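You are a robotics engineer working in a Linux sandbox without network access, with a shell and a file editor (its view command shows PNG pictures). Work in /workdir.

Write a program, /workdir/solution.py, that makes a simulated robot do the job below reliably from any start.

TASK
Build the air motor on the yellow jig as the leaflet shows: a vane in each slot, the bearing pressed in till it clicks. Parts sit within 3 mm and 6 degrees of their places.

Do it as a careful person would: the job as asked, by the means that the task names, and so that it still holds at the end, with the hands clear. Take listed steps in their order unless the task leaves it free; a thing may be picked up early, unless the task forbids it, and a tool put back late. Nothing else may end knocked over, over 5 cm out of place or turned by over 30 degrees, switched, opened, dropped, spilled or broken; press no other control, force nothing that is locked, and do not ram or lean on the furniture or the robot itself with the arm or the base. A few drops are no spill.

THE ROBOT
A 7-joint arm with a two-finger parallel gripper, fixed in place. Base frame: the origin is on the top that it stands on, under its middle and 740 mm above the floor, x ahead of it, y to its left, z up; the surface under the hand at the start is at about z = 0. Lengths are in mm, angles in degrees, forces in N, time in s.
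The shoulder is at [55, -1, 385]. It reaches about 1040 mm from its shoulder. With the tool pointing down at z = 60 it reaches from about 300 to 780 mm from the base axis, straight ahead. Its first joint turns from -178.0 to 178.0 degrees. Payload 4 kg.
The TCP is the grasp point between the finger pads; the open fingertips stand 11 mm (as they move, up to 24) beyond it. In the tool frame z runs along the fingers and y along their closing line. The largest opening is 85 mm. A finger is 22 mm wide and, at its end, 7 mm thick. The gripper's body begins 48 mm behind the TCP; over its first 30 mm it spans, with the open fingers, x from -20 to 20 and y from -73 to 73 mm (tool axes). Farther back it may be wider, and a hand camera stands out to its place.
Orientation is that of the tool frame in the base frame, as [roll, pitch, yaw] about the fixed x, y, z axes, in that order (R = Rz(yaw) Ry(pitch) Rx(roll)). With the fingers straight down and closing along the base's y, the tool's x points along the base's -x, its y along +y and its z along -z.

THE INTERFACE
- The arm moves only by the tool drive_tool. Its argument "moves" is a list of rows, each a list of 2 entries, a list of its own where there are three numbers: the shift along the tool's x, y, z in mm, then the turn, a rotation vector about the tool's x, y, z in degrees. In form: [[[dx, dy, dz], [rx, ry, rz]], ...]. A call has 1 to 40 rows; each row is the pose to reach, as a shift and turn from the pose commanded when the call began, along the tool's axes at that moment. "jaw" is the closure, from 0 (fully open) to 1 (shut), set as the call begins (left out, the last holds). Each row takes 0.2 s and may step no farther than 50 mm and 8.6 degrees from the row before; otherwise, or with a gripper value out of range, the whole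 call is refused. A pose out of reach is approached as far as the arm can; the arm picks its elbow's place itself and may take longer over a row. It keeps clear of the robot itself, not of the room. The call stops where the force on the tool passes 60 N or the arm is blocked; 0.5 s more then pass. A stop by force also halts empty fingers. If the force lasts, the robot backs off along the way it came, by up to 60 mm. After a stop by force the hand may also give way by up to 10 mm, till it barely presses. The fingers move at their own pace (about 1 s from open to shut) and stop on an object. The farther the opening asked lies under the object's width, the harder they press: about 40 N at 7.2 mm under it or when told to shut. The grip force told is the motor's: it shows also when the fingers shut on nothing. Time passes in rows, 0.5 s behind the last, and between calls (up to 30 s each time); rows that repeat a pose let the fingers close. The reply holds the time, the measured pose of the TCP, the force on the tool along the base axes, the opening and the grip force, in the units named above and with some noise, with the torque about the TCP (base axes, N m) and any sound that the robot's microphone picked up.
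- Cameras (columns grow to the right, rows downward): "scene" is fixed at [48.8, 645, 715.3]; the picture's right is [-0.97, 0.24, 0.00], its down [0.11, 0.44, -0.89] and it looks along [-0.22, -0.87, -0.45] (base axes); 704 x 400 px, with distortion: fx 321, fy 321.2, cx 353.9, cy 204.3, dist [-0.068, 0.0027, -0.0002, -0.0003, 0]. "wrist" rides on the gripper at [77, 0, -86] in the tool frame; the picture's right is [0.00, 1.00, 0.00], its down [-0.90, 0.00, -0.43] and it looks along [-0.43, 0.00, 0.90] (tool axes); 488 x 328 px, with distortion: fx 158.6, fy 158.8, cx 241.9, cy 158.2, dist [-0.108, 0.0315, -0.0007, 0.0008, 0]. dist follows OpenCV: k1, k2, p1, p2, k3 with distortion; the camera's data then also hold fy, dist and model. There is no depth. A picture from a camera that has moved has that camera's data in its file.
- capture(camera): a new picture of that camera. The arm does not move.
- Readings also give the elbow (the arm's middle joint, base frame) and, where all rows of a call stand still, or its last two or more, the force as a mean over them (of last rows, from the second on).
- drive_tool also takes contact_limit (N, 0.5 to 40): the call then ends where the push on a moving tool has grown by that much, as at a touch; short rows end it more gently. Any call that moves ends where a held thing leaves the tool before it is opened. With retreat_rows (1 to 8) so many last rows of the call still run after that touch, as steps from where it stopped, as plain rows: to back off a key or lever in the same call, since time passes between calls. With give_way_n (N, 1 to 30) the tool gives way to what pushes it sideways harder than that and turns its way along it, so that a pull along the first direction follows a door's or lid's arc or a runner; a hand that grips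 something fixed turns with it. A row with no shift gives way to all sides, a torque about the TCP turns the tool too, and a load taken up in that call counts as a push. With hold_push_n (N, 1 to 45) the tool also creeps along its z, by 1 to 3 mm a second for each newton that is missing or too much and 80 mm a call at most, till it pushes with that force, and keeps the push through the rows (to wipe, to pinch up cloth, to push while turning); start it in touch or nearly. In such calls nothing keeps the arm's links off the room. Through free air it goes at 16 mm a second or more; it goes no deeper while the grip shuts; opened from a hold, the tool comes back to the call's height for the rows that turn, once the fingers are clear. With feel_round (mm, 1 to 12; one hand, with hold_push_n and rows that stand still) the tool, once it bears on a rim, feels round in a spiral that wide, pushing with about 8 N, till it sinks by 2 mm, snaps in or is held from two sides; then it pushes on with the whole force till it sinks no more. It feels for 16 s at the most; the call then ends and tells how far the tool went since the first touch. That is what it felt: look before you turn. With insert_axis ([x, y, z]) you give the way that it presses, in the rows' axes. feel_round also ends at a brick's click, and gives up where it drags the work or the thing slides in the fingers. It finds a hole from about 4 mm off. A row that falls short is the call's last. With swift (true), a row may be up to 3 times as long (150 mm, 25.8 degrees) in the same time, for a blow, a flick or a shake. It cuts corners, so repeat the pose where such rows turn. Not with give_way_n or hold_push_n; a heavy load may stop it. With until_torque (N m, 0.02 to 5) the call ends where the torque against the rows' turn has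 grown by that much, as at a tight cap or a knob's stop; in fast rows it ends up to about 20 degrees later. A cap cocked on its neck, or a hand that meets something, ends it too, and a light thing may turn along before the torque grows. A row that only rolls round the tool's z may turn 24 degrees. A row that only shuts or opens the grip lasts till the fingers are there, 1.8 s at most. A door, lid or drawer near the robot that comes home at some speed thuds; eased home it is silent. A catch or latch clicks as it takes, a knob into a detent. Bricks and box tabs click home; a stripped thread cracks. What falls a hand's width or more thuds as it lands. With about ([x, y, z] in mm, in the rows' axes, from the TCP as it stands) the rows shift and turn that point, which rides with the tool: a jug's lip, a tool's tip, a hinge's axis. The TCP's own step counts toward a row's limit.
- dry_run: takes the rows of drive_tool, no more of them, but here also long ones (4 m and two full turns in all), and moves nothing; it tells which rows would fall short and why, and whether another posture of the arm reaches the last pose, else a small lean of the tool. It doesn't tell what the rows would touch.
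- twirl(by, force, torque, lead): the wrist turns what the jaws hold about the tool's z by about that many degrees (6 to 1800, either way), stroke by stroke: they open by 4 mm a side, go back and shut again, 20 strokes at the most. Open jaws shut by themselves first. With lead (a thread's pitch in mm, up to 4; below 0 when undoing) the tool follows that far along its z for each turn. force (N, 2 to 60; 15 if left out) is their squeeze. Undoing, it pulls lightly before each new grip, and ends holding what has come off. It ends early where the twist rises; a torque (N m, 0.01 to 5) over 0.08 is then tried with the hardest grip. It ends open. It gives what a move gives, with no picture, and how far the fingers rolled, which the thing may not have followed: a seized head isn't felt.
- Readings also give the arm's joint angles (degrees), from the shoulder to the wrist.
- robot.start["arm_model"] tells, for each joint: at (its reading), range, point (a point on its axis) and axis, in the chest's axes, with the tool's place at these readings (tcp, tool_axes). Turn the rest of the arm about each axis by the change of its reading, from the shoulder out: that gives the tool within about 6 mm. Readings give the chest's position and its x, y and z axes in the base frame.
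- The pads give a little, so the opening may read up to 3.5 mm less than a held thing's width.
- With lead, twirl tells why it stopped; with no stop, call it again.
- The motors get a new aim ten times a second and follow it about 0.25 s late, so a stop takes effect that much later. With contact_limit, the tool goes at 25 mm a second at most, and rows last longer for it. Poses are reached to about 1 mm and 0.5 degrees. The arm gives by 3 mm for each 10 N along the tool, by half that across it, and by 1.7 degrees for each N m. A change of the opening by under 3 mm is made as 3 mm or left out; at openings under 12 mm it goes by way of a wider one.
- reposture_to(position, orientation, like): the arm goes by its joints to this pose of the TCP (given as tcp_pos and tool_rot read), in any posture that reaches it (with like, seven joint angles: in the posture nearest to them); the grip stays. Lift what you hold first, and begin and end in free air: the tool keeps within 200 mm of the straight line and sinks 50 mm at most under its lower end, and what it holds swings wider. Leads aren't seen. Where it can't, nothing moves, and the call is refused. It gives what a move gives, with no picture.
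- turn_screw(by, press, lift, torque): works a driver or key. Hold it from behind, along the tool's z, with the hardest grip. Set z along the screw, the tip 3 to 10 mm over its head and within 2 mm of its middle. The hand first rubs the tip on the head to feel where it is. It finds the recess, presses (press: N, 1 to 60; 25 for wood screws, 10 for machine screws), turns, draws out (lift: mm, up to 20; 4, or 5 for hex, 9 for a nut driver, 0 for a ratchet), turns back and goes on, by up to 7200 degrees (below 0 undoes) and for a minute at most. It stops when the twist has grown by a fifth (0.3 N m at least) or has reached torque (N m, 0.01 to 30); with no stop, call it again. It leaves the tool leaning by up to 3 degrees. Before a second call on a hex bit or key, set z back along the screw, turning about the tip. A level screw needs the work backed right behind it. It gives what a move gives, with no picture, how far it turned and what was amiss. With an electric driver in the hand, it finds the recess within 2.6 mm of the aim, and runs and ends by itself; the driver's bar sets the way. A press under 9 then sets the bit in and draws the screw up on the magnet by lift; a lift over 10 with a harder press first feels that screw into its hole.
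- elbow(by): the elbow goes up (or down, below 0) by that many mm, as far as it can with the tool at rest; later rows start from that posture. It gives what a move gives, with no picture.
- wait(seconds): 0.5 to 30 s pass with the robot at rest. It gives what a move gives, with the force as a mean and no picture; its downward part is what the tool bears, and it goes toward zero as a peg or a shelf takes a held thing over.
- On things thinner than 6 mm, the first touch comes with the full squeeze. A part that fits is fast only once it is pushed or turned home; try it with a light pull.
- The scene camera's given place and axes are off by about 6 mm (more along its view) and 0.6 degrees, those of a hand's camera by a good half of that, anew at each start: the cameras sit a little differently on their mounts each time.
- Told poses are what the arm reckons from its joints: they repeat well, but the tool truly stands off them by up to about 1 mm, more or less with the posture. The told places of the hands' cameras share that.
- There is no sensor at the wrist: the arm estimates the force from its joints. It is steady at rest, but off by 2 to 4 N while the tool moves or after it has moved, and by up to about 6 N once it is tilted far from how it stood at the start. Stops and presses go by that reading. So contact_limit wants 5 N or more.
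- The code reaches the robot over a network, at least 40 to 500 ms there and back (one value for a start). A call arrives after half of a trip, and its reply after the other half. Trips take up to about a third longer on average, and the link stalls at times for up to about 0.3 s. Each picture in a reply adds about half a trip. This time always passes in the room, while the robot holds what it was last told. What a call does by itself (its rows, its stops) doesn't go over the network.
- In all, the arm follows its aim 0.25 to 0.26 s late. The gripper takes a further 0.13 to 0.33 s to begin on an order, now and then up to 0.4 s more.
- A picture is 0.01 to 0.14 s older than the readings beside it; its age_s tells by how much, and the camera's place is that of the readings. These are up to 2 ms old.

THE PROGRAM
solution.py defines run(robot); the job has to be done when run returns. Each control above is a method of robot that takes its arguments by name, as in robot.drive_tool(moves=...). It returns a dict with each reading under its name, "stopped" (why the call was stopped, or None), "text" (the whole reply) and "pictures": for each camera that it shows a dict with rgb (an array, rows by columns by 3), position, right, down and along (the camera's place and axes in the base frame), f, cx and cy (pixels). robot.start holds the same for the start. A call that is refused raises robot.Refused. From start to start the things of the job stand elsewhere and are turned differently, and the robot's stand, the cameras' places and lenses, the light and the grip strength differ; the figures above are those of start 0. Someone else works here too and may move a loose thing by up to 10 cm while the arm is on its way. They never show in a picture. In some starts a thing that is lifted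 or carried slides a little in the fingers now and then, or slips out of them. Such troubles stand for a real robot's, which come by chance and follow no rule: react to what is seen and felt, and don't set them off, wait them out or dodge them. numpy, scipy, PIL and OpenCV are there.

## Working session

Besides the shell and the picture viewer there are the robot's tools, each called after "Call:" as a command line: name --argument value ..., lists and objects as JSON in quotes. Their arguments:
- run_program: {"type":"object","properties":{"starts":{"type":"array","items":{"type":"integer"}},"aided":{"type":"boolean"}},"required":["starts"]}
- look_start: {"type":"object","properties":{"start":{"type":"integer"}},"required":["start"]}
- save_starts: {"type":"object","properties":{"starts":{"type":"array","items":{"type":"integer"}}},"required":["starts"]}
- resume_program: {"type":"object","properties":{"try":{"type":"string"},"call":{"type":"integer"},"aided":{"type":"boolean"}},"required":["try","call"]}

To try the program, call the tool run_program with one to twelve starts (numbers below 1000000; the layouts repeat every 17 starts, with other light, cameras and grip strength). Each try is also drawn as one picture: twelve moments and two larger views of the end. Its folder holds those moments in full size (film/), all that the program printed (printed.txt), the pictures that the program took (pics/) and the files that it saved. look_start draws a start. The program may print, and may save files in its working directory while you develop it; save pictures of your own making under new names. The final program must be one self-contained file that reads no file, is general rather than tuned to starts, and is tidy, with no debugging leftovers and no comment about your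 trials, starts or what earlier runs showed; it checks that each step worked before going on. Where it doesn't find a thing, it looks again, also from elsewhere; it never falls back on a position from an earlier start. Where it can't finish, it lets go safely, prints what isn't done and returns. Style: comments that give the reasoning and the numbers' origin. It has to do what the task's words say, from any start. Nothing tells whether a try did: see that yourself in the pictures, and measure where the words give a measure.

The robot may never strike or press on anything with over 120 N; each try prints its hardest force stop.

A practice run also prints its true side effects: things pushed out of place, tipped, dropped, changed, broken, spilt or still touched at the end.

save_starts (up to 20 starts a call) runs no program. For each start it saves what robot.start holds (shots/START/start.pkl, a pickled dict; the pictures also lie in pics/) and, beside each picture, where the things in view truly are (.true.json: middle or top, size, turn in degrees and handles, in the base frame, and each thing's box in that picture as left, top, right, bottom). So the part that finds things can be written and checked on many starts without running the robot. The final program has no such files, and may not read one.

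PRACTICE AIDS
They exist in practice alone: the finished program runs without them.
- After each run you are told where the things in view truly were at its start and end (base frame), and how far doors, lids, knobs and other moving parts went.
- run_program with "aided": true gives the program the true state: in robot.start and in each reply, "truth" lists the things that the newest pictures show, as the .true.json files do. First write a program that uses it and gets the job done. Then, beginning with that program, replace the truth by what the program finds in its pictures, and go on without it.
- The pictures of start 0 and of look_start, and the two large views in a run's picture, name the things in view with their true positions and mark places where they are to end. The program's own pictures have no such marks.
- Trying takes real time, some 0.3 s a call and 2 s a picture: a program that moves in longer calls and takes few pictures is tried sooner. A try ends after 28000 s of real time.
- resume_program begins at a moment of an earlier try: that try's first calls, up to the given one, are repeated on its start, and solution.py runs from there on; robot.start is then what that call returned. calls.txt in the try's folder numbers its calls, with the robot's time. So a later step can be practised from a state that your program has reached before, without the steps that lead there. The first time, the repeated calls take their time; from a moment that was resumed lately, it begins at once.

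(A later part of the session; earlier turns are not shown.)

```bash
cd /workdir && cat src/70_job.py
```

```text
# ---------------------------------------------------------------- handling

# Where to try a vane, along and across its slot, which leaves it 1 and 0.5 of play each way.
TAPS = sorted(((1.3 * i, 0.8 * j) for i in range(-2, 3) for j in range(-3, 4)),
              key=lambda tap: np.hypot(*tap))[:21]


def crowding(pose, grip, solids):
    """The cost of a hand pose for the little room round it; infinite if there is none."""
    room = gap(pose(hand_points(grip.width, grip.opening)), solids)
    return np.inf if room < 2.0 else 0.7 * max(10.0 - room, 0.0)


def plan(grips, pose, goals, solids):
    """The best grip for bringing a part from its pose to one of the goals, and that goal; or None."""
    options = []
    for grip in grips:
        cost = grip.cost + strain(pose @ grip.pose)
        if np.isfinite(cost):
            options += [(cost + strain(goal @ grip.pose), grip, goal) for goal in goals]
    best, least, at_pick = None, np.inf, {}
    for cost, grip, goal in sorted(options, key=lambda option: option[0]):
        if cost >= least:       # crowding, which is slow to work out, can only add to it
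            break
        if id(grip) not in at_pick:
            at_pick[id(grip)] = crowding(pose @ grip.pose, grip, solids)
        cost += at_pick[id(grip)]
        if cost < least:
            cost += crowding(goal @ grip.pose, grip, solids)
        if cost < least:
            best, least = (grip, goal), cost
    return best


class Fitter:
    """Takes parts from the bench and puts them into the motor."""

    def __init__(self, arm):
        self.arm = arm
        self.bench = Bench(arm)
        self.kind = self.grip = self.origin = None  # the part in hand, and where it was taken
        self.held = None                            # its pose in the tool frame
        self.missed = None                          # where a vane was last reached for in vain
        self.failures = []                          # the tool's poses in which a grip has failed
        self.lost = 0                               # fallen vanes that are left till the last

    def holding(self):
        return self.held is not None and abs(self.arm.opening - self.grip.width) < min(2.5, self.grip.width / 2)

    def check_hold(self):
        if not self.holding():
            raise Trouble("the %s is not in the fingers" % self.kind.name)

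    def hold_as(self, held):
        self.held, self.arm.load = held, self.kind.hull(held)

    def take(self, kind, pose, grip):
        arm, goal = self.arm, pose @ grip.pose
        self.kind, self.grip, self.origin = kind, grip, pose
        arm.travel(arm.raised(goal), jaw=closure(grip.opening))
        if kind is VANE and is_lying(pose):
            goal = goal.shifted(-1.5 * UP)      # so low a thing is only caught with the tips on the bench
        left = arm.lower(goal)
        log('take: left %.1f' % left, 'err', arm.pose.p - goal.p, 'F', arm.reply['wrist_force'])  # dev
        if left > 2.5:
            raise Missed("the fingers met something on the way to the " + kind.name)
        arm.jaws(0.0)
        held = arm.pose.inverse() @ pose
        # The fingers have pushed the part to their middle.
        self.hold_as(held.shifted([0.0, -kind.middle(held)[1], 0.0]))
        log('  shut', arm.opening)  # dev
        if not self.holding():
            raise Missed("the fingers didn't shut on the " + kind.name)
        if kind is not VANE and is_upright(pose):       # of others too little shows between the fingers
            self.look_at_hold(first=True)

    def look_at_hold(self, first=False):
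        """Measures the part in the fingers, where it may have been pushed or have slid."""
        view = self.arm.look()
        tool, kind = self.arm.pose, self.kind
        expected = tool @ self.held
        edges = kind.looks[0].edges
        if first:       # it still stands on the bench
            pose, _ = scan([view], edges, [expected], 3.0, 0.5)
            pose, share = fit_standing([view], edges, pose, spin=3.0)
        else:
            pose, _ = scan([view], edges, [expected], 12.0, 0.5, axes=np.array([UP, 0.1 * tool.R[:, 1]]))
            pose, share = fit_free([view], edges, pose, kind.length, (0.7, 0.7, 2.0), (1.0, 1.0, 2.0))
        log('  hold', 'first' if first else 'hover', 'share %.2f' % share, 'shift', tool.R.T @ (pose.p - expected.p), 'turn', Rotation.from_matrix(tool.R.T @ pose.R @ expected.R.T @ tool.R).as_rotvec(degrees=True), truth(view, kind, expected))  # dev
        view.meta(kind.name, expected)  # dev
        # Up in the air one picture is less sure, so only a clear slide is taken over.
        if share > 0.6 and (first or np.linalg.norm(kind.middle(pose) - kind.middle(expected)) > 2.0):
            self.hold_as(tool.inverse() @ pose)

    def carry(self, goal):
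        """Brings the held part over a goal, and checks that it came along."""
        self.arm.carry(goal @ self.held.inverse(), self.bench.things(without=self.origin))
        self.check_hold()

    def let_go(self):
        """Opens and rises, and notes where to look for the part."""
        arm, bench, kind = self.arm, self.bench, self.kind
        bench.guesses[kind] = [arm.pose @ self.held if self.holding() else self.origin]
        bench.left_at_jig = kind is not VANE and self.held is not None and apart(arm.pose.p, bench.jig.p) < 80.0
        self.held, arm.load = None, np.zeros((0, 3))
        arm.jaws(self.grip.opening)
        arm.move(arm.raised(arm.aim))

    def set_down(self, goal):
        self.carry(goal)
        self.arm.lower(goal.shifted(-2.0 * UP) @ self.held.inverse())
        self.let_go()

    def back_out(self):
        """After a failure, a part that is still held goes back to where it was, or else straight down."""
        arm = self.arm
        if self.holding():
            with suppress(Trouble):
                return self.set_down(self.origin)
        if self.holding():
            arm.lower(arm.aim.shifted(-arm.aim(arm.load)[:, 2].min() * UP))
        self.let_go()

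    def set_in(self, goal):
        """Lowers the part to its goal. Where it comes to bear on a rim, the hand feels round."""
        arm, kind = self.arm, self.kind
        # Brought in a little to the back, the rotor need not be lifted over the dowel pin.
        self.carry(goal.shifted(20.0 * self.bench.jig.R[:, 1]) if kind is ROTOR else goal)
        for attempt, spin in enumerate((0.0, 2.5, -2.5)):
            target = goal @ standing(0, 0, -1.5, spin) @ self.held.inverse()
            left = arm.lower(target) - 1.5
            log('set_in', kind.name, attempt, 'left %.1f' % left, 'err', (arm.pose.p - target.p)[:2], 'F', arm.reply['wrist_force'])  # dev
            for _ in range(2):
                if left > 2.5 and self.holding():
                    arm.feel_round(3.0, 8.0)
                    before, left = left, arm.pose.p[2] - target.p[2] - 1.5
                    log('  left %.1f' % left, 'err', (arm.pose.p - target.p)[:2])  # dev
                    if before - left < 2.0:
                        break
            self.check_hold()
            if left < 2.5:
                return self.let_go()
            arm.lift(4.0)
            self.look_at_hold()
        raise Trouble("the %s doesn't go in" % kind.name)

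    def tap_in(self, goal):
        """Tries a vane at a slot and, while it lands on the lip, a little to each side."""
        arm = self.arm
        self.carry(goal)
        for along, across in TAPS:
            target = goal @ Pose([along, across, 0.0]) @ self.held.inverse()
            left = arm.lower(target)
            log('tap', (along, across), 'z %.0f' % goal.p[2], 'left %.1f' % left, 'F', goal.R.T @ arm.reply['wrist_force'])  # dev
            self.check_hold()
            if left < 5.0:      # on the lip it would be 9 at least
                return self.let_go()
            arm.lift(3.0)
        raise Trouble("the vane doesn't go into its slot")

    def resting_poses(self, kind, pose):
        """Where a part can be put down to take it anew: a vane from the rack in another of its
        slots, anything else as it lies or stands now, but turned every way on a free spot."""
        bench = self.bench
        if kind is VANE and pose.R[2, 2] > 0.99:
            return [slot @ standing(0, 0, 0, yaw) for slot in bench.empty_slots() for yaw in (0, 180)]
        middle = kind.middle(pose)
        spot = bench.free_spot(middle) + (middle[2] - kind.hull(pose)[:, 2].min()) * UP
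        return [standing(*spot, angle) @ pose.shifted(-middle) for angle in range(0, 360, 30)]

    def righted_poses(self, kind, pose):
        """Where to stand up a part that has tumbled. An overturned plate can't be turned all the
        way; let go at 70 degrees from flat, as low as the camera allows, it tips the rest."""
        poses, rise = [standing(*ORIGIN, yaw) for yaw in ALL_ROUND], 0.0
        if is_overturned(pose):
            poses = [swing @ Pose(R=turn("y", 180.0 - FLIP)) @ spin for swing in poses[::2] for spin in poses]
            rise = 22.0
        return over_ground(kind, poses, self.bench.free_spot(kind.middle(pose)), [rise])

    def grips(self, kind, pose):
        """The grips on a part. Those like one that has failed cost more; so do those whose
        closing line slopes, as the hand comes straight down."""
        def extra(tool):
            return 8.0 * sum(not differ(tool, other, 12.0, 25.0) for other in self.failures) + 40.0 * abs(tool.R[2, 1])
        return [grip._replace(cost=grip.cost + extra(pose @ grip.pose)) for grip in grips_on(kind, pose)]

    def route(self, kind, pose, goals):
        """A grip and one of the goals; or, if no grip serves both for taking the part and for
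        putting it in, a grip and a place to rest it where one does. None if neither exists."""
        solids = self.bench.solids(without=pose)
        grips = self.grips(kind, pose)
        return (plan(grips, pose, goals, solids)
                or plan(grips, pose, [rest for rest in self.resting_poses(kind, pose)
                                      if plan(grips_on(kind, rest), rest, goals, solids)], solids))

    def bring(self, kind, pose, route):
        """Takes a part and puts it at the route's end; if that fails, back on the bench."""
        if not route:
            raise Trouble("there is no room to take hold of the " + kind.name)
        grip, goal = route
        log('route', kind.name, 'w', grip.width, grip.opening, 'to', goal.p, [(round(twist_of(p @ grip.pose)), round(heading_and_tilt(p @ grip.pose)[1])) for p in (pose, goal)])  # dev
        try:
            self.take(kind, pose, grip)
        except Trouble:
            self.failures.append(pose @ grip.pose)
            self.let_go()
            raise
        try:
            if kind is VANE and abs(goal.R[2, 2]) > 0.99:
                self.tap_in(goal)
            elif apart(goal.p, self.bench.jig.p) < 1.0:
                self.set_in(goal)
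            else:
                self.set_down(goal)
        except Trouble:
            self.back_out()
            raise

    # ------------------------------------------------------------ the leaflet's steps

    def is_home(self, kind, pose):
        """A part gets this far down only with the pin and the shaft through their holes,
        so its height tells more than its turn, which the pin's end makes hard to see."""
        return (is_upright(pose) and apart(pose.p, self.bench.jig.p) < 3.5
                and kind.home - 3.5 < pose.p[2] < kind.release + 2.5)

    def fit_part(self, kind):
        """Brings a round part to the jig, until close pictures show it in its place."""
        bench = self.bench
        goals = [bench.jig @ standing(0, 0, kind.release, yaw) for yaw in range(0, 360, kind.period)]
        for attempt in range(14):
            try:
                pose = bench.locate(kind)
                if self.is_home(kind, pose):
                    bench.built[kind] = standing(*bench.jig(kind.home * UP), pose.yaw)
                    return
                if kind is CYLINDER and attempt and is_upright(pose) and pose.p[2] < JIG_FLOOR:
                    bench.guesses[ROTOR] = [bench.built.pop(ROTOR)]     # a fall may have knocked it out
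                    self.fit_part(ROTOR)
                # A tumbled part is first stood up and measured anew; but not the rotor,
                # which would have to balance on its pinion.
                direct = is_upright(pose) or kind is ROTOR
                self.bring(kind, pose, self.route(kind, pose, goals if direct else self.righted_poses(kind, pose)))
            except Trouble as trouble:
                print("trying again:", trouble)
        raise Stuck("the %s won't go into its place" % kind.name)

    def look_into_motor(self):
        """Gives a vane's place in each empty slot, for the rotor as it is turned now; each filled
        slot's direction with how far its vane has strayed outward; and the place of a vane
        that has fallen across the motor, or None."""
        bench = self.bench
        rotor = bench.built[ROTOR]
        views = bench.views_of(rotor(ROTOR_FACE * UP))
        poses = [standing(*rotor.p, rotor.yaw + d) for d in range(-30, 30, 4)]
        seen, share = fit_standing(views, FILLED_ROTOR_EDGES, scan(views, FILLED_ROTOR_EDGES, poses, 1.5, 0.75)[0])
        if share < 0.45:
            raise Trouble("the rotor's slots can't be made out")
        bench.built[ROTOR] = standing(*rotor.p, seen.yaw)
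        # The rotor's play in the jig is about as large as the pictures' error, so both count alike.
        face = (rotor.p + seen.p) / 2 + ROTOR_FACE * UP
        slots, strays, spots = [], [], []
        for yaw in seen.yaw + np.arange(0.0, 360.0, 60.0):
            radius = vane_in_slot(views, face, yaw)
            if radius is None:      # a vane that falls along the slot's back is thrown outward, so keep off it
                slots.append(standing(*face + (VANE_PLACE + min(0.9, self.play(yaw) / 2)) * towards(yaw), yaw))
            else:
                strays.append((yaw, radius - VANE_PLACE))
            spots += [face + 14.0 * towards(yaw + 30.0), *face + 25.0 * towards(np.array([yaw, yaw + 30.0]))]
        litter = np.array(spots)[warmth_on_motor(views, face, spots + VANE_THICK * UP).min(0) > 0.25]
        log('motor', (bench.jig.inverse() @ seen).p[:2], 'yaw %.1f' % wrap(seen.yaw - bench.jig.yaw, 60), 'share %.2f' % share, 'litter', len(litter), ['%d:%.1f' % ((y - bench.jig.yaw) % 360, s + VANE_PLACE) for y, s in strays], vanes_in(views, bench.jig))  # dev
        return slots, strays, litter.mean(0) if len(litter) else None

    def play(self, yaw):
        """How far the bore lets a vane stray outward in a slot that points this way."""
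        return BORE_R + BORE_SHIFT * towards(yaw) @ self.bench.jig.R[:, 1] - VANE_PLACE - VANE_WIDTH / 2

    def drag(self, pose):
        """Draws a fallen vane 35 mm into the open, under the shut fingertips."""
        arm, solids = self.arm, self.bench.solids()
        hull = VANE.hull(pose)
        body = np.linspace(hull[::2], hull[1::2], 7).reshape(-1, 3)
        body[:, 2] = hull[:, 2].min() + VANE_THICK      # so that what it lies on doesn't count

        def room(way):
            return (sum(gap(body + share * way, solids) for share in (0.15, 0.5, 1.0))
                    - 0.1 * abs(apart(pose.p + way, SHOULDER) - 470.0))
        way = max(35.0 * towards(np.array(ALL_ROUND, float)), key=room)
        route = plan(list(presses_on(pose)), pose, [pose.shifted(way)], solids)
        if not route:
            raise Trouble("there is no room to get at the fallen vane")
        start = pose @ route[0].pose
        arm.travel(arm.raised(start), jaw=1.0)
        left = arm.lower(start.shifted(-6.0 * UP)) - 6.0
        log('drag', way, 'lean %.0f' % heading_and_tilt(start)[1], 'left %.1f' % left)  # dev
        arm.wipe(way, 8.0)
        log('  dragged', arm.pose.p - start.p, arm.reply['wrist_force'], arm.reply['stopped'])  # dev
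        arm.move(arm.raised(arm.aim))
        log('  err', arm.pose.p - arm.aim.p)  # dev
        self.bench.guesses[VANE] = [route[1]]

    def bring_vane(self, pose, route):
        """Brings a vane along its route. If there is none, or if this vane has been missed
        at this same place before, a lying one is drawn elsewhere first."""
        bench, middle = self.bench, VANE.middle(pose)
        again = self.missed is not None and np.linalg.norm(middle - self.missed) < 4.0
        bench.guesses[VANE], self.missed = [pose], None
        if is_lying(pose) and (again or not route):
            return self.drag(pose)
        slot = {k for k, place in enumerate(bench.rack_slots()) if np.linalg.norm(place.p - pose.p) < 1.0}
        try:
            self.bring(VANE, pose, route)
        except Missed:
            self.missed = middle
            if not again:       # the rack may just have been moved
                slot = set()
            raise
        finally:
            bench.racked -= slot

    def clear_motor(self, place):
        """Takes a vane that has fallen on the motor down to the bench."""
        pose = self.bench.measure(VANE, lying(place, VANE_LEN / 2, 0.0, 90.0))
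        if pose:
            self.bring_vane(pose, plan(self.grips(VANE, pose), pose, self.resting_poses(VANE, pose),
                                       self.bench.solids()))
        return bool(pose)

    def next_vane(self, needed):
        """A vane that has fallen goes first, as it may be in the way. If it isn't to be found,
        it is looked for again when the rack is empty."""
        bench = self.bench
        if len(bench.racked) + self.lost < needed or not bench.racked:
            try:
                return bench.locate(VANE)
            except Stuck:
                if not bench.racked:
                    raise
                self.lost += 1
                bench.locate("rack")
        # The roomy slots come first and get the nearest vanes: only an upright hand can nip them.
        return min(bench.racked_vanes(), key=lambda vane: apart(vane.p, SHOULDER))

    def fit_vane(self, slots):
        """Brings one vane to one of these slots, or a step on the way there."""
        bench = self.bench
        bench.locate("rack")
        slots = sorted(slots, key=lambda slot: self.play(slot.yaw))
        choices = [slot.at_height(VANE.release) for slot in slots]
        pose = self.next_vane(len(slots))
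        if not is_lying(pose) and self.play(slots[-1].yaw) > 2.5:
            choices.insert(0, slots[-1].at_height(LOW_RELEASE))
        routes = (self.route(VANE, pose, [slot @ standing(0, 0, 0, yaw) @ end for yaw in (0, 180)
                                          for end in (Pose(), END_FOR_END)]) for slot in choices)
        self.bring_vane(pose, next(filter(None, routes), None))
        bench.guesses[VANE] = [pose for pose in bench.guesses[VANE] if apart(pose.p, bench.jig.p) > BORE_R]

    def tucking_turn(self, strays):
        """A vane that has bounced outward can't be gripped again, but the bore pushes it back in
        when the rotor takes it to the narrow side. The others creep outward meanwhile, by about
        1 in 40 degrees. Gives the turn that does most for the worst vane, if the gain is more than
        the pictures' error."""
        def worst(angle):
            return max((min(stray + abs(angle) / 40.0, self.play(yaw + angle)) for yaw, stray in strays), default=0.0)
        return min(range(-180, 181, 60), key=lambda angle: worst(angle) + 0.5 * (angle != 0))

    def turn_rotor(self, angle):
        """Turns the rotor by its shaft. Open by 16, the fingers pass inside the dowel pin."""
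        arm, top = self.arm, self.bench.built[ROTOR](ROTOR_LEN * UP)
        start = hand(top + (tip_reach(2 * SHAFT_R) - 10.0) * UP, bearing_of(top - SHOULDER) + 180.0 - angle / 2)
        arm.travel(arm.raised(start), jaw=closure(16.0))
        try:
            if arm.lower(start) > 2.5:
                raise Trouble("the fingers met something on the way to the shaft")
            arm.jaws(0.0)
            log('turn %.0f' % angle, 'w', arm.opening, 'err', arm.pose.p - start.p, 'F', arm.reply['wrist_force'], arm.reply['ft_torque'])  # dev
            end = Pose(start.p, turn("z", angle) @ start.R)
            arm.drive(rows(start, end, 20.0, angle) + [end], until_torque=0.4)
            log('  turned', arm.pose.p - start.p, round(wrap(arm.pose.yaw - end.yaw), 1), 'F', arm.reply['wrist_force'], arm.reply['ft_torque'])  # dev
        finally:
            arm.jaws(16.0)
            arm.move(arm.raised(arm.aim))

    def fit_vanes(self):
        """Fills the slots till the pictures show a vane in each, and in its place. If the rotor has
        been nudged round meanwhile, it is turned back; but not for a trifle, as vanes creep then."""
        bench = self.bench
        for _ in range(40):
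            try:
                slots, strays, litter = self.look_into_motor()
                askew = wrap(bench.built[ROTOR].yaw - bench.jig.yaw, 60.0)
                tuck = self.tucking_turn(strays)
                if litter is not None and self.clear_motor(litter):
                    continue
                if tuck or abs(askew) > 4.0:
                    self.turn_rotor(tuck - askew)
                elif slots:
                    self.fit_vane(slots)
                else:
                    if max(stray for _, stray in strays) > 3.0:
                        print("Not done: a vane stands out of its slot by over 3 mm, and can't be tucked in.")
                    return
            except Trouble as trouble:
                print("trying again:", trouble)
        raise Stuck("not all six vanes are in")

    def press_bearing(self):
        """Presses with a fingertip on either side of the shaft, till the bearing clicks."""
        arm, opening = self.arm, 15.0
        top = self.bench.jig((MOTOR_FACE + PLATE_LEN + tip_reach(opening)) * UP)
        for twist in (0.0, 90.0, -45.0):
            home = hand(top, bearing_of(top - SHOULDER) + 180.0 + twist)
            arm.travel(arm.raised(home), jaw=closure(opening))
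            left = arm.lower(home.shifted(-UP))
            log('press: touch %.1f' % (left - 1), 'err', (arm.pose.p - home.p)[:2])  # dev
            clicked = self.push(home)
            arm.move(arm.raised(home))
            if clicked:
                return
        raise Stuck("the bearing doesn't click")

    def push(self, home):
        """The arm gives about 1 mm for 2 N, so aiming lower and lower raises the force slowly."""
        arm = self.arm
        for _ in range(20):
            step = arm.aim.inverse() @ home.at_height(arm.aim.p[2] - 2.0)
            arm.order(arm.robot.drive_tool, moves=[[step.p.tolist(), [0, 0, 0]]] * 3)
            arm.aim = arm.pose if arm.reply["stopped"] else arm.aim.shifted(arm.aim.R @ step.p)
            log('  push', arm.pose.p - home.p, arm.reply['wrist_force'], arm.reply.get('heard', ''))  # dev
            if "snap" in str(arm.reply.get("heard")):
                return True
            if arm.reply["stopped"] or abs(arm.reply["wrist_force"][2]) > 53.0:
                break
        return False


def run(robot):
    arm = Arm(robot)
    todo = ["rotor", "cylinder", "vanes", "end plate", "bearing", "pressing the bearing in"]
    try:
        fitter = Fitter(arm)
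        for step in (lambda: fitter.fit_part(ROTOR), lambda: fitter.fit_part(CYLINDER), fitter.fit_vanes,
                     lambda: fitter.fit_part(PLATE), lambda: fitter.fit_part(BEARING), fitter.press_bearing):
            step()
            todo.pop(0)
        print("The motor is built.")
    except Stuck as stuck:
        print("Stopped: %s. Not done: %s." % (stuck, ", ".join(todo)))
    with suppress(Trouble):
        arm.move(drawn_in(arm.raised(arm.aim, 200.0)), jaw=0.0)
```

```bash
cd /workdir && for r in 040 041; do python3 dev/seat.py $r; python3 dev/radii.py $r; done; cat dev/seat.py; cat dev/radii.py
```

```text
040_start17 Tfirst Tfirst 1:13.3/13.5 2:13.3/13.0 0:12.7/12.0 3:12.0/13.0 Tfirst Tfirst
040_start20 Tfirst Tfirst 2:13.0/12.5 1:12.5/13.0 3:13.0/12.5 0:12.0/12.0 Tfirst Tfirst
040_start21 Tfirst Tfirst 2:13.6/13.5 1:12.4/13.0 (0.0,-0.8)3:12.7/12.5 0:13.5/10.5 Tfirst Tfirst Tfirst
040_start22 Tfirst Tfirst 2:13.6/14.0 1:13.3/13.0 0:12.7/12.5 3:15.6/13.5 Tfirst Tfirst
040_start23 Tfirst Tfirst Thover 1:12.4/12.5 2:12.4/12.5 3:12.7/12.0 0:12.7/13.0 Tfirst Tfirst
040_start24 Tfirst Tfirst Thover 2:12.4/13.5 1:13.3/12.0 3:12.0/13.0 0:12.7/12.5
040_start25 Tfirst Tfirst 2:12.4/13.0 1:12.4/12.5 3:16.3/16.0 0:12.7/12.5 Tfirst Tfirst
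040_start26 Tfirst 2:12.4/13.5 1:13.3/13.0 0:12.7/12.5 3:12.7/12.0 Tfirst Tfirst
32 mean [12.96 12.81] sd [0.89 0.86] >=14.5: 2 >=15.5: 2
040_start17 wide 13.3 12.4 mid 12.7 12.7 narrow 12.6 13.3 | taps 7 missed 0 left []
040_start20 wide 12.5 13.0 mid 12.0 13.0 narrow 12.5 12.5 | taps 7 missed 0 left []
040_start21 wide 12.4 13.6 mid 13.5 12.7 narrow 12.4 12.6 | taps 8 missed 2 left []
040_start22 wide 12.6 14.3 mid 12.0 15.6 narrow 14.3 12.6 | taps 6 missed 0 left []
040_start23 wide 12.4 12.4 mid 12.7 12.7 narrow 13.6 13.6 | taps 6 missed 0 left []
040_start24 wide 13.3 12.6 mid 12.7 12.0 narrow None 12.4 | taps 6 missed 0 left []
040_start25 wide 12.4 12.4 mid 12.7 16.3 narrow 14.3 13.6 | taps 6 missed 0 left []
040_start26 wide 13.3 12.6 mid 12.7 12.7 narrow 13.6 13.3 | taps 6 missed 0 left []
041_start24 Tfirst Tfirst 1:12.4/12.5 2:13.3/12.5 0:12.7/12.0 3:12.7/13.0 Tfirst Tfirst Tfirst
041_start27 Tfirst Tfirst 2:13.6/12.5 1:14.3/13.5 3:13.5/13.0 0:13.5/12.5 Tfirst Tfirst
041_start28 Tfirst Tfirst 1:12.1/12.0 2:12.2/11.5 0:13.0/12.5 3:13.0/12.5 T-4 Tfirst Tfirst
041_start29 Tfirst Tfirst 2:12.4/13.5 1:12.4/12.5 0:12.7/12.0 3:12.7/12.5 Tfirst Tfirst
041_start30 Tfirst Tfirst 2:12.4/13.0 1:12.4/13.0 3:12.0/12.0 0:14.1/13.0 Tfirst Tfirst
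041_start31 Tfirst Thover Thover Tfirst 2:12.6/13.5 1:13.3/13.0 3:12.0/13.0,5:12.4/11.5 0:14.1/13.0 Tfirst Tfirst
041_start32 Tfirst Tfirst 1:12.6/13.0 2:13.3/13.0 0:12.7/12.5 3:13.5/12.5 Tfirst Tfirst
041_start33 Tfirst Tfirst 1:13.6/13.0 2:12.4/12.5 (0.0,-0.8)0:12.7/12.0 (-1.3,0.0)3:16.3/15.0 Tfirst Tfirst
041_start34 Tfirst Tfirst 2:12.4/13.5 1:12.4/12.5 0:13.5/12.0 3:12.7/13.0 Tfirst Tfirst
041_start35 Tfirst Thover Thover Tfirst T5 1:12.6/12.5  2:12.6/13.0,0:12.7/12.5 3:12.7/12.0 Tfirst Tfirst
41 mean [12.94 12.68] sd [0.78 0.62] >=14.5: 1 >=15.5: 1
041_start24 wide 13.3 12.4 mid 12.7 12.7 narrow 12.6 12.4 | taps 7 missed 0 left []
041_start27 wide 14.3 13.6 mid 13.5 12.7 narrow 13.6 13.6 | taps 6 missed 0 left []
041_start28 wide 12.5 12.5 mid 13.0 13.0 narrow 13.4 13.0 | taps 6 missed 0 left []
041_start29 wide 12.4 12.4 mid 12.7 12.7 narrow 12.4 12.4 | taps 6 missed 0 left []
041_start30 wide 12.4 12.4 mid 14.1 12.7 narrow 12.4 14.6 | taps 6 missed 0 left []
041_start31 wide 13.3 12.6 mid 14.1 12.0 narrow 13.3 12.4 | taps 6 missed 0 left []
041_start32 wide 12.6 13.2 mid 12.0 13.5 narrow 13.3 12.6 | taps 6 missed 0 left []
041_start33 wide 13.6 13.3 mid 12.7 16.3 narrow 13.3 14.6 | taps 11 missed 4 left []
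041_start34 wide 12.4 12.2 mid 12.7 13.5 narrow 13.6 12.6 | taps 7 missed 0 left []
041_start35 wide 13.6 13.6 mid 12.7 12.7 narrow 12.4 12.4 | taps 6 missed 0 left []
import sys,glob,re
import numpy as np
A=[]
for d in sorted(sum((glob.glob(f'runs/{r}_*') for r in sys.argv[1:]),[])):
    out=[]; prev={}; cur=None
    for l in open(d+'/log.txt'):
        m=re.search(r'\] tap \((\S+), (\S+)\) z 50 left (\S+)',l)
        if m and float(m[3])<5: cur='' if m[1]==m[2]=='0.0' else '(%s,%s)'%(m[1],m[2])
        if re.search(r'\] turn ',l): out.append('T'+l.split()[2])
        if '] motor' in l and '| V' in l:
            V={round(int(a)/60)%6:r for a,r in re.findall(r'(\d+):([\d.]+)',l.split('| V')[1])}
            P={round(int(a)/60)%6:r for a,r in re.findall(r"'(\d+):([\d.]+)'",l)}
            if cur is not None:
                new=[k for k in V if k not in prev]
                out.append(cur+','.join('%d:%s/%s'%(k,V[k],P.get(k)) for k in new)); cur=None
                A+=[(float(V[k]),float(P.get(k) or 'nan')) for k in new]
            prev=V
    print(d[5:],' '.join(out))
A=np.array(A); print(len(A),'mean',np.nanmean(A,0).round(2),'sd',np.nanstd(A,0).round(2),'>=14.5:',(A[:,0]>=14.5).sum(),'>=15.5:',(A[:,0]>=15.5).sum())
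import sys,glob,re
for d in sorted(sum((glob.glob(f'runs/{r}_*') for r in sys.argv[1:]),[])):
    L=open(d+'/log.txt').read().split('\n'); V={}
    for l in L:
        if '] motor' in l and '| V' in l:
            for a,r in re.findall(r'(\d+):([\d.]+(?:@\d+)?)',l.split('| V')[1]): V[round(int(a)/60)%6]=r
    taps=[l for l in L if '] tap (' in l]
    print(d[5:],'wide',V.get(1),V.get(2),'mid',V.get(0),V.get(3),'narrow',V.get(4),V.get(5),'| taps',len(taps),'missed',sum(float(re.search(r'left (\S+)',l)[1])>5 for l in taps), 'left',[re.search(r'left (\S+)',l)[1] for l in taps if 'z 47' in l])
```

```bash
cd /workdir && ls -t dev | head -40; grep -ln "turn_rotor\|twirl" dev/*.py; cat dev/hook.py
```

```text
seat.py
t54.py
prof2.pkl
t51.py
t53.py
t52.py
m.png
src_v4
t50.py
t49.py
t48.py
t47.py
t46.py
t45.py
src_v3
t44.py
e19.py
t43.py
t42.py
e18.py
sum2.py
e17.py
e16.py
t41.py
e15.py
t39.py
t40.py
t38.py
prof.pkl
t37.py
t36.py
t35.py
t34.py
t33.py
t32.py
t31.py
t30.py
src_v2
e14.py
moved2.py


# ---- dev hooks
import pickle as _pk, time as _time, sys as _sys
np.set_printoptions(suppress=True, linewidth=200, precision=1)
_N = [0]; _LOG = []
def log(*a):
    with open('log.txt', 'a') as f: print('[%d]' % _N[0], *a, file=f)
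_print = print
def print(*a, **k):
    if 'file' in k or not str(a[0]).startswith('trying again'): _print(*a, **k)
    if 'file' not in k: log('PRINT', *a)
_NAMES = {'rotor': 'slotted rotor', 'cylinder': 'motor cylinder', 'end plate': 'end plate', 'bearing': 'rotor bearing', 'vane': 'fibre vane'}
def truth(view, kind, pose):
    T = [t for t in view.truth or [] if t['name'] == _NAMES[kind.name]]
    if not T: return ''
    c = pose(kind.length / 2 * UP)
    t = min(T, key=lambda t: np.linalg.norm(c - t['centre']))
    return '| true-est %s yaw %.0f tilt %s' % (t['centre'] - c, wrap(t['yaw'] - pose.yaw, kind.period), t['tilt'])
def _look(self, name=None):
    o = self.robot.capture(camera="wrist")
    picture = o["pictures"]["wrist"]
    _N[0] += 1
    if name is None:
        f = _sys._getframe(1); names = []
        while f is not None and f.f_code.co_name != 'run' and len(names) < 2:
            if not f.f_code.co_name.startswith('<'): names.append(f.f_code.co_name)
            f = f.f_back
        name = '%03d_' % _N[0] + '-'.join(names)
    o['arm'] = {k: v for k, v in self.reply.items() if k != 'pictures'}; o['mount'] = self.mount
    _pk.dump(o, open(f'snap_{name}.pkl', 'wb'))
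    v = View(picture, self.pose.p, self.opening, self.mount); v.name = name; v.truth = o.get('truth')
    def meta(kind, pose):
        o['meta'] = (kind, pose.p, pose.R); _pk.dump(o, open(f'snap_{name}.pkl', 'wb'))
    v.meta = meta
    return v
Arm.look = _look
_note = Arm.note
def _note2(self, reply):
    _note(self, reply)
    if reply.get('heard'): log('  HEARD', reply['heard'], 't', reply['clock'])
Arm.note = _note2
def st(a, tag=''):
    r = a.reply
    log(tag, 'p', a.pose.p, 'err', a.pose.p - a.aim.p, 'F', r.get('mean force', r['wrist_force']), 'w', r['gripper_width'], r['grasp_force'], 't', r['clock'], (r['stopped'] or '')[:60])
def vanes_in(views, J):
    C = J.inverse(); T = {tuple(t['centre']): t for v in views for t in v.truth or [] if t['name'] == 'fibre vane'}
    R = [t['centre'] for v in views for t in v.truth or [] if t['name'] == 'slotted rotor']
    if not R: return ''
    return '| V ' + ' '.join('%d:%.1f' % (bearing_of(C(c)) % 360, apart(c, R[0])) + ('' if abs(c[2] - 61) < 1 else '@%.0f' % c[2]) for c in sorted(T, key=lambda c: bearing_of(C(c)) % 360) if apart(c, J.p) < 40)
```

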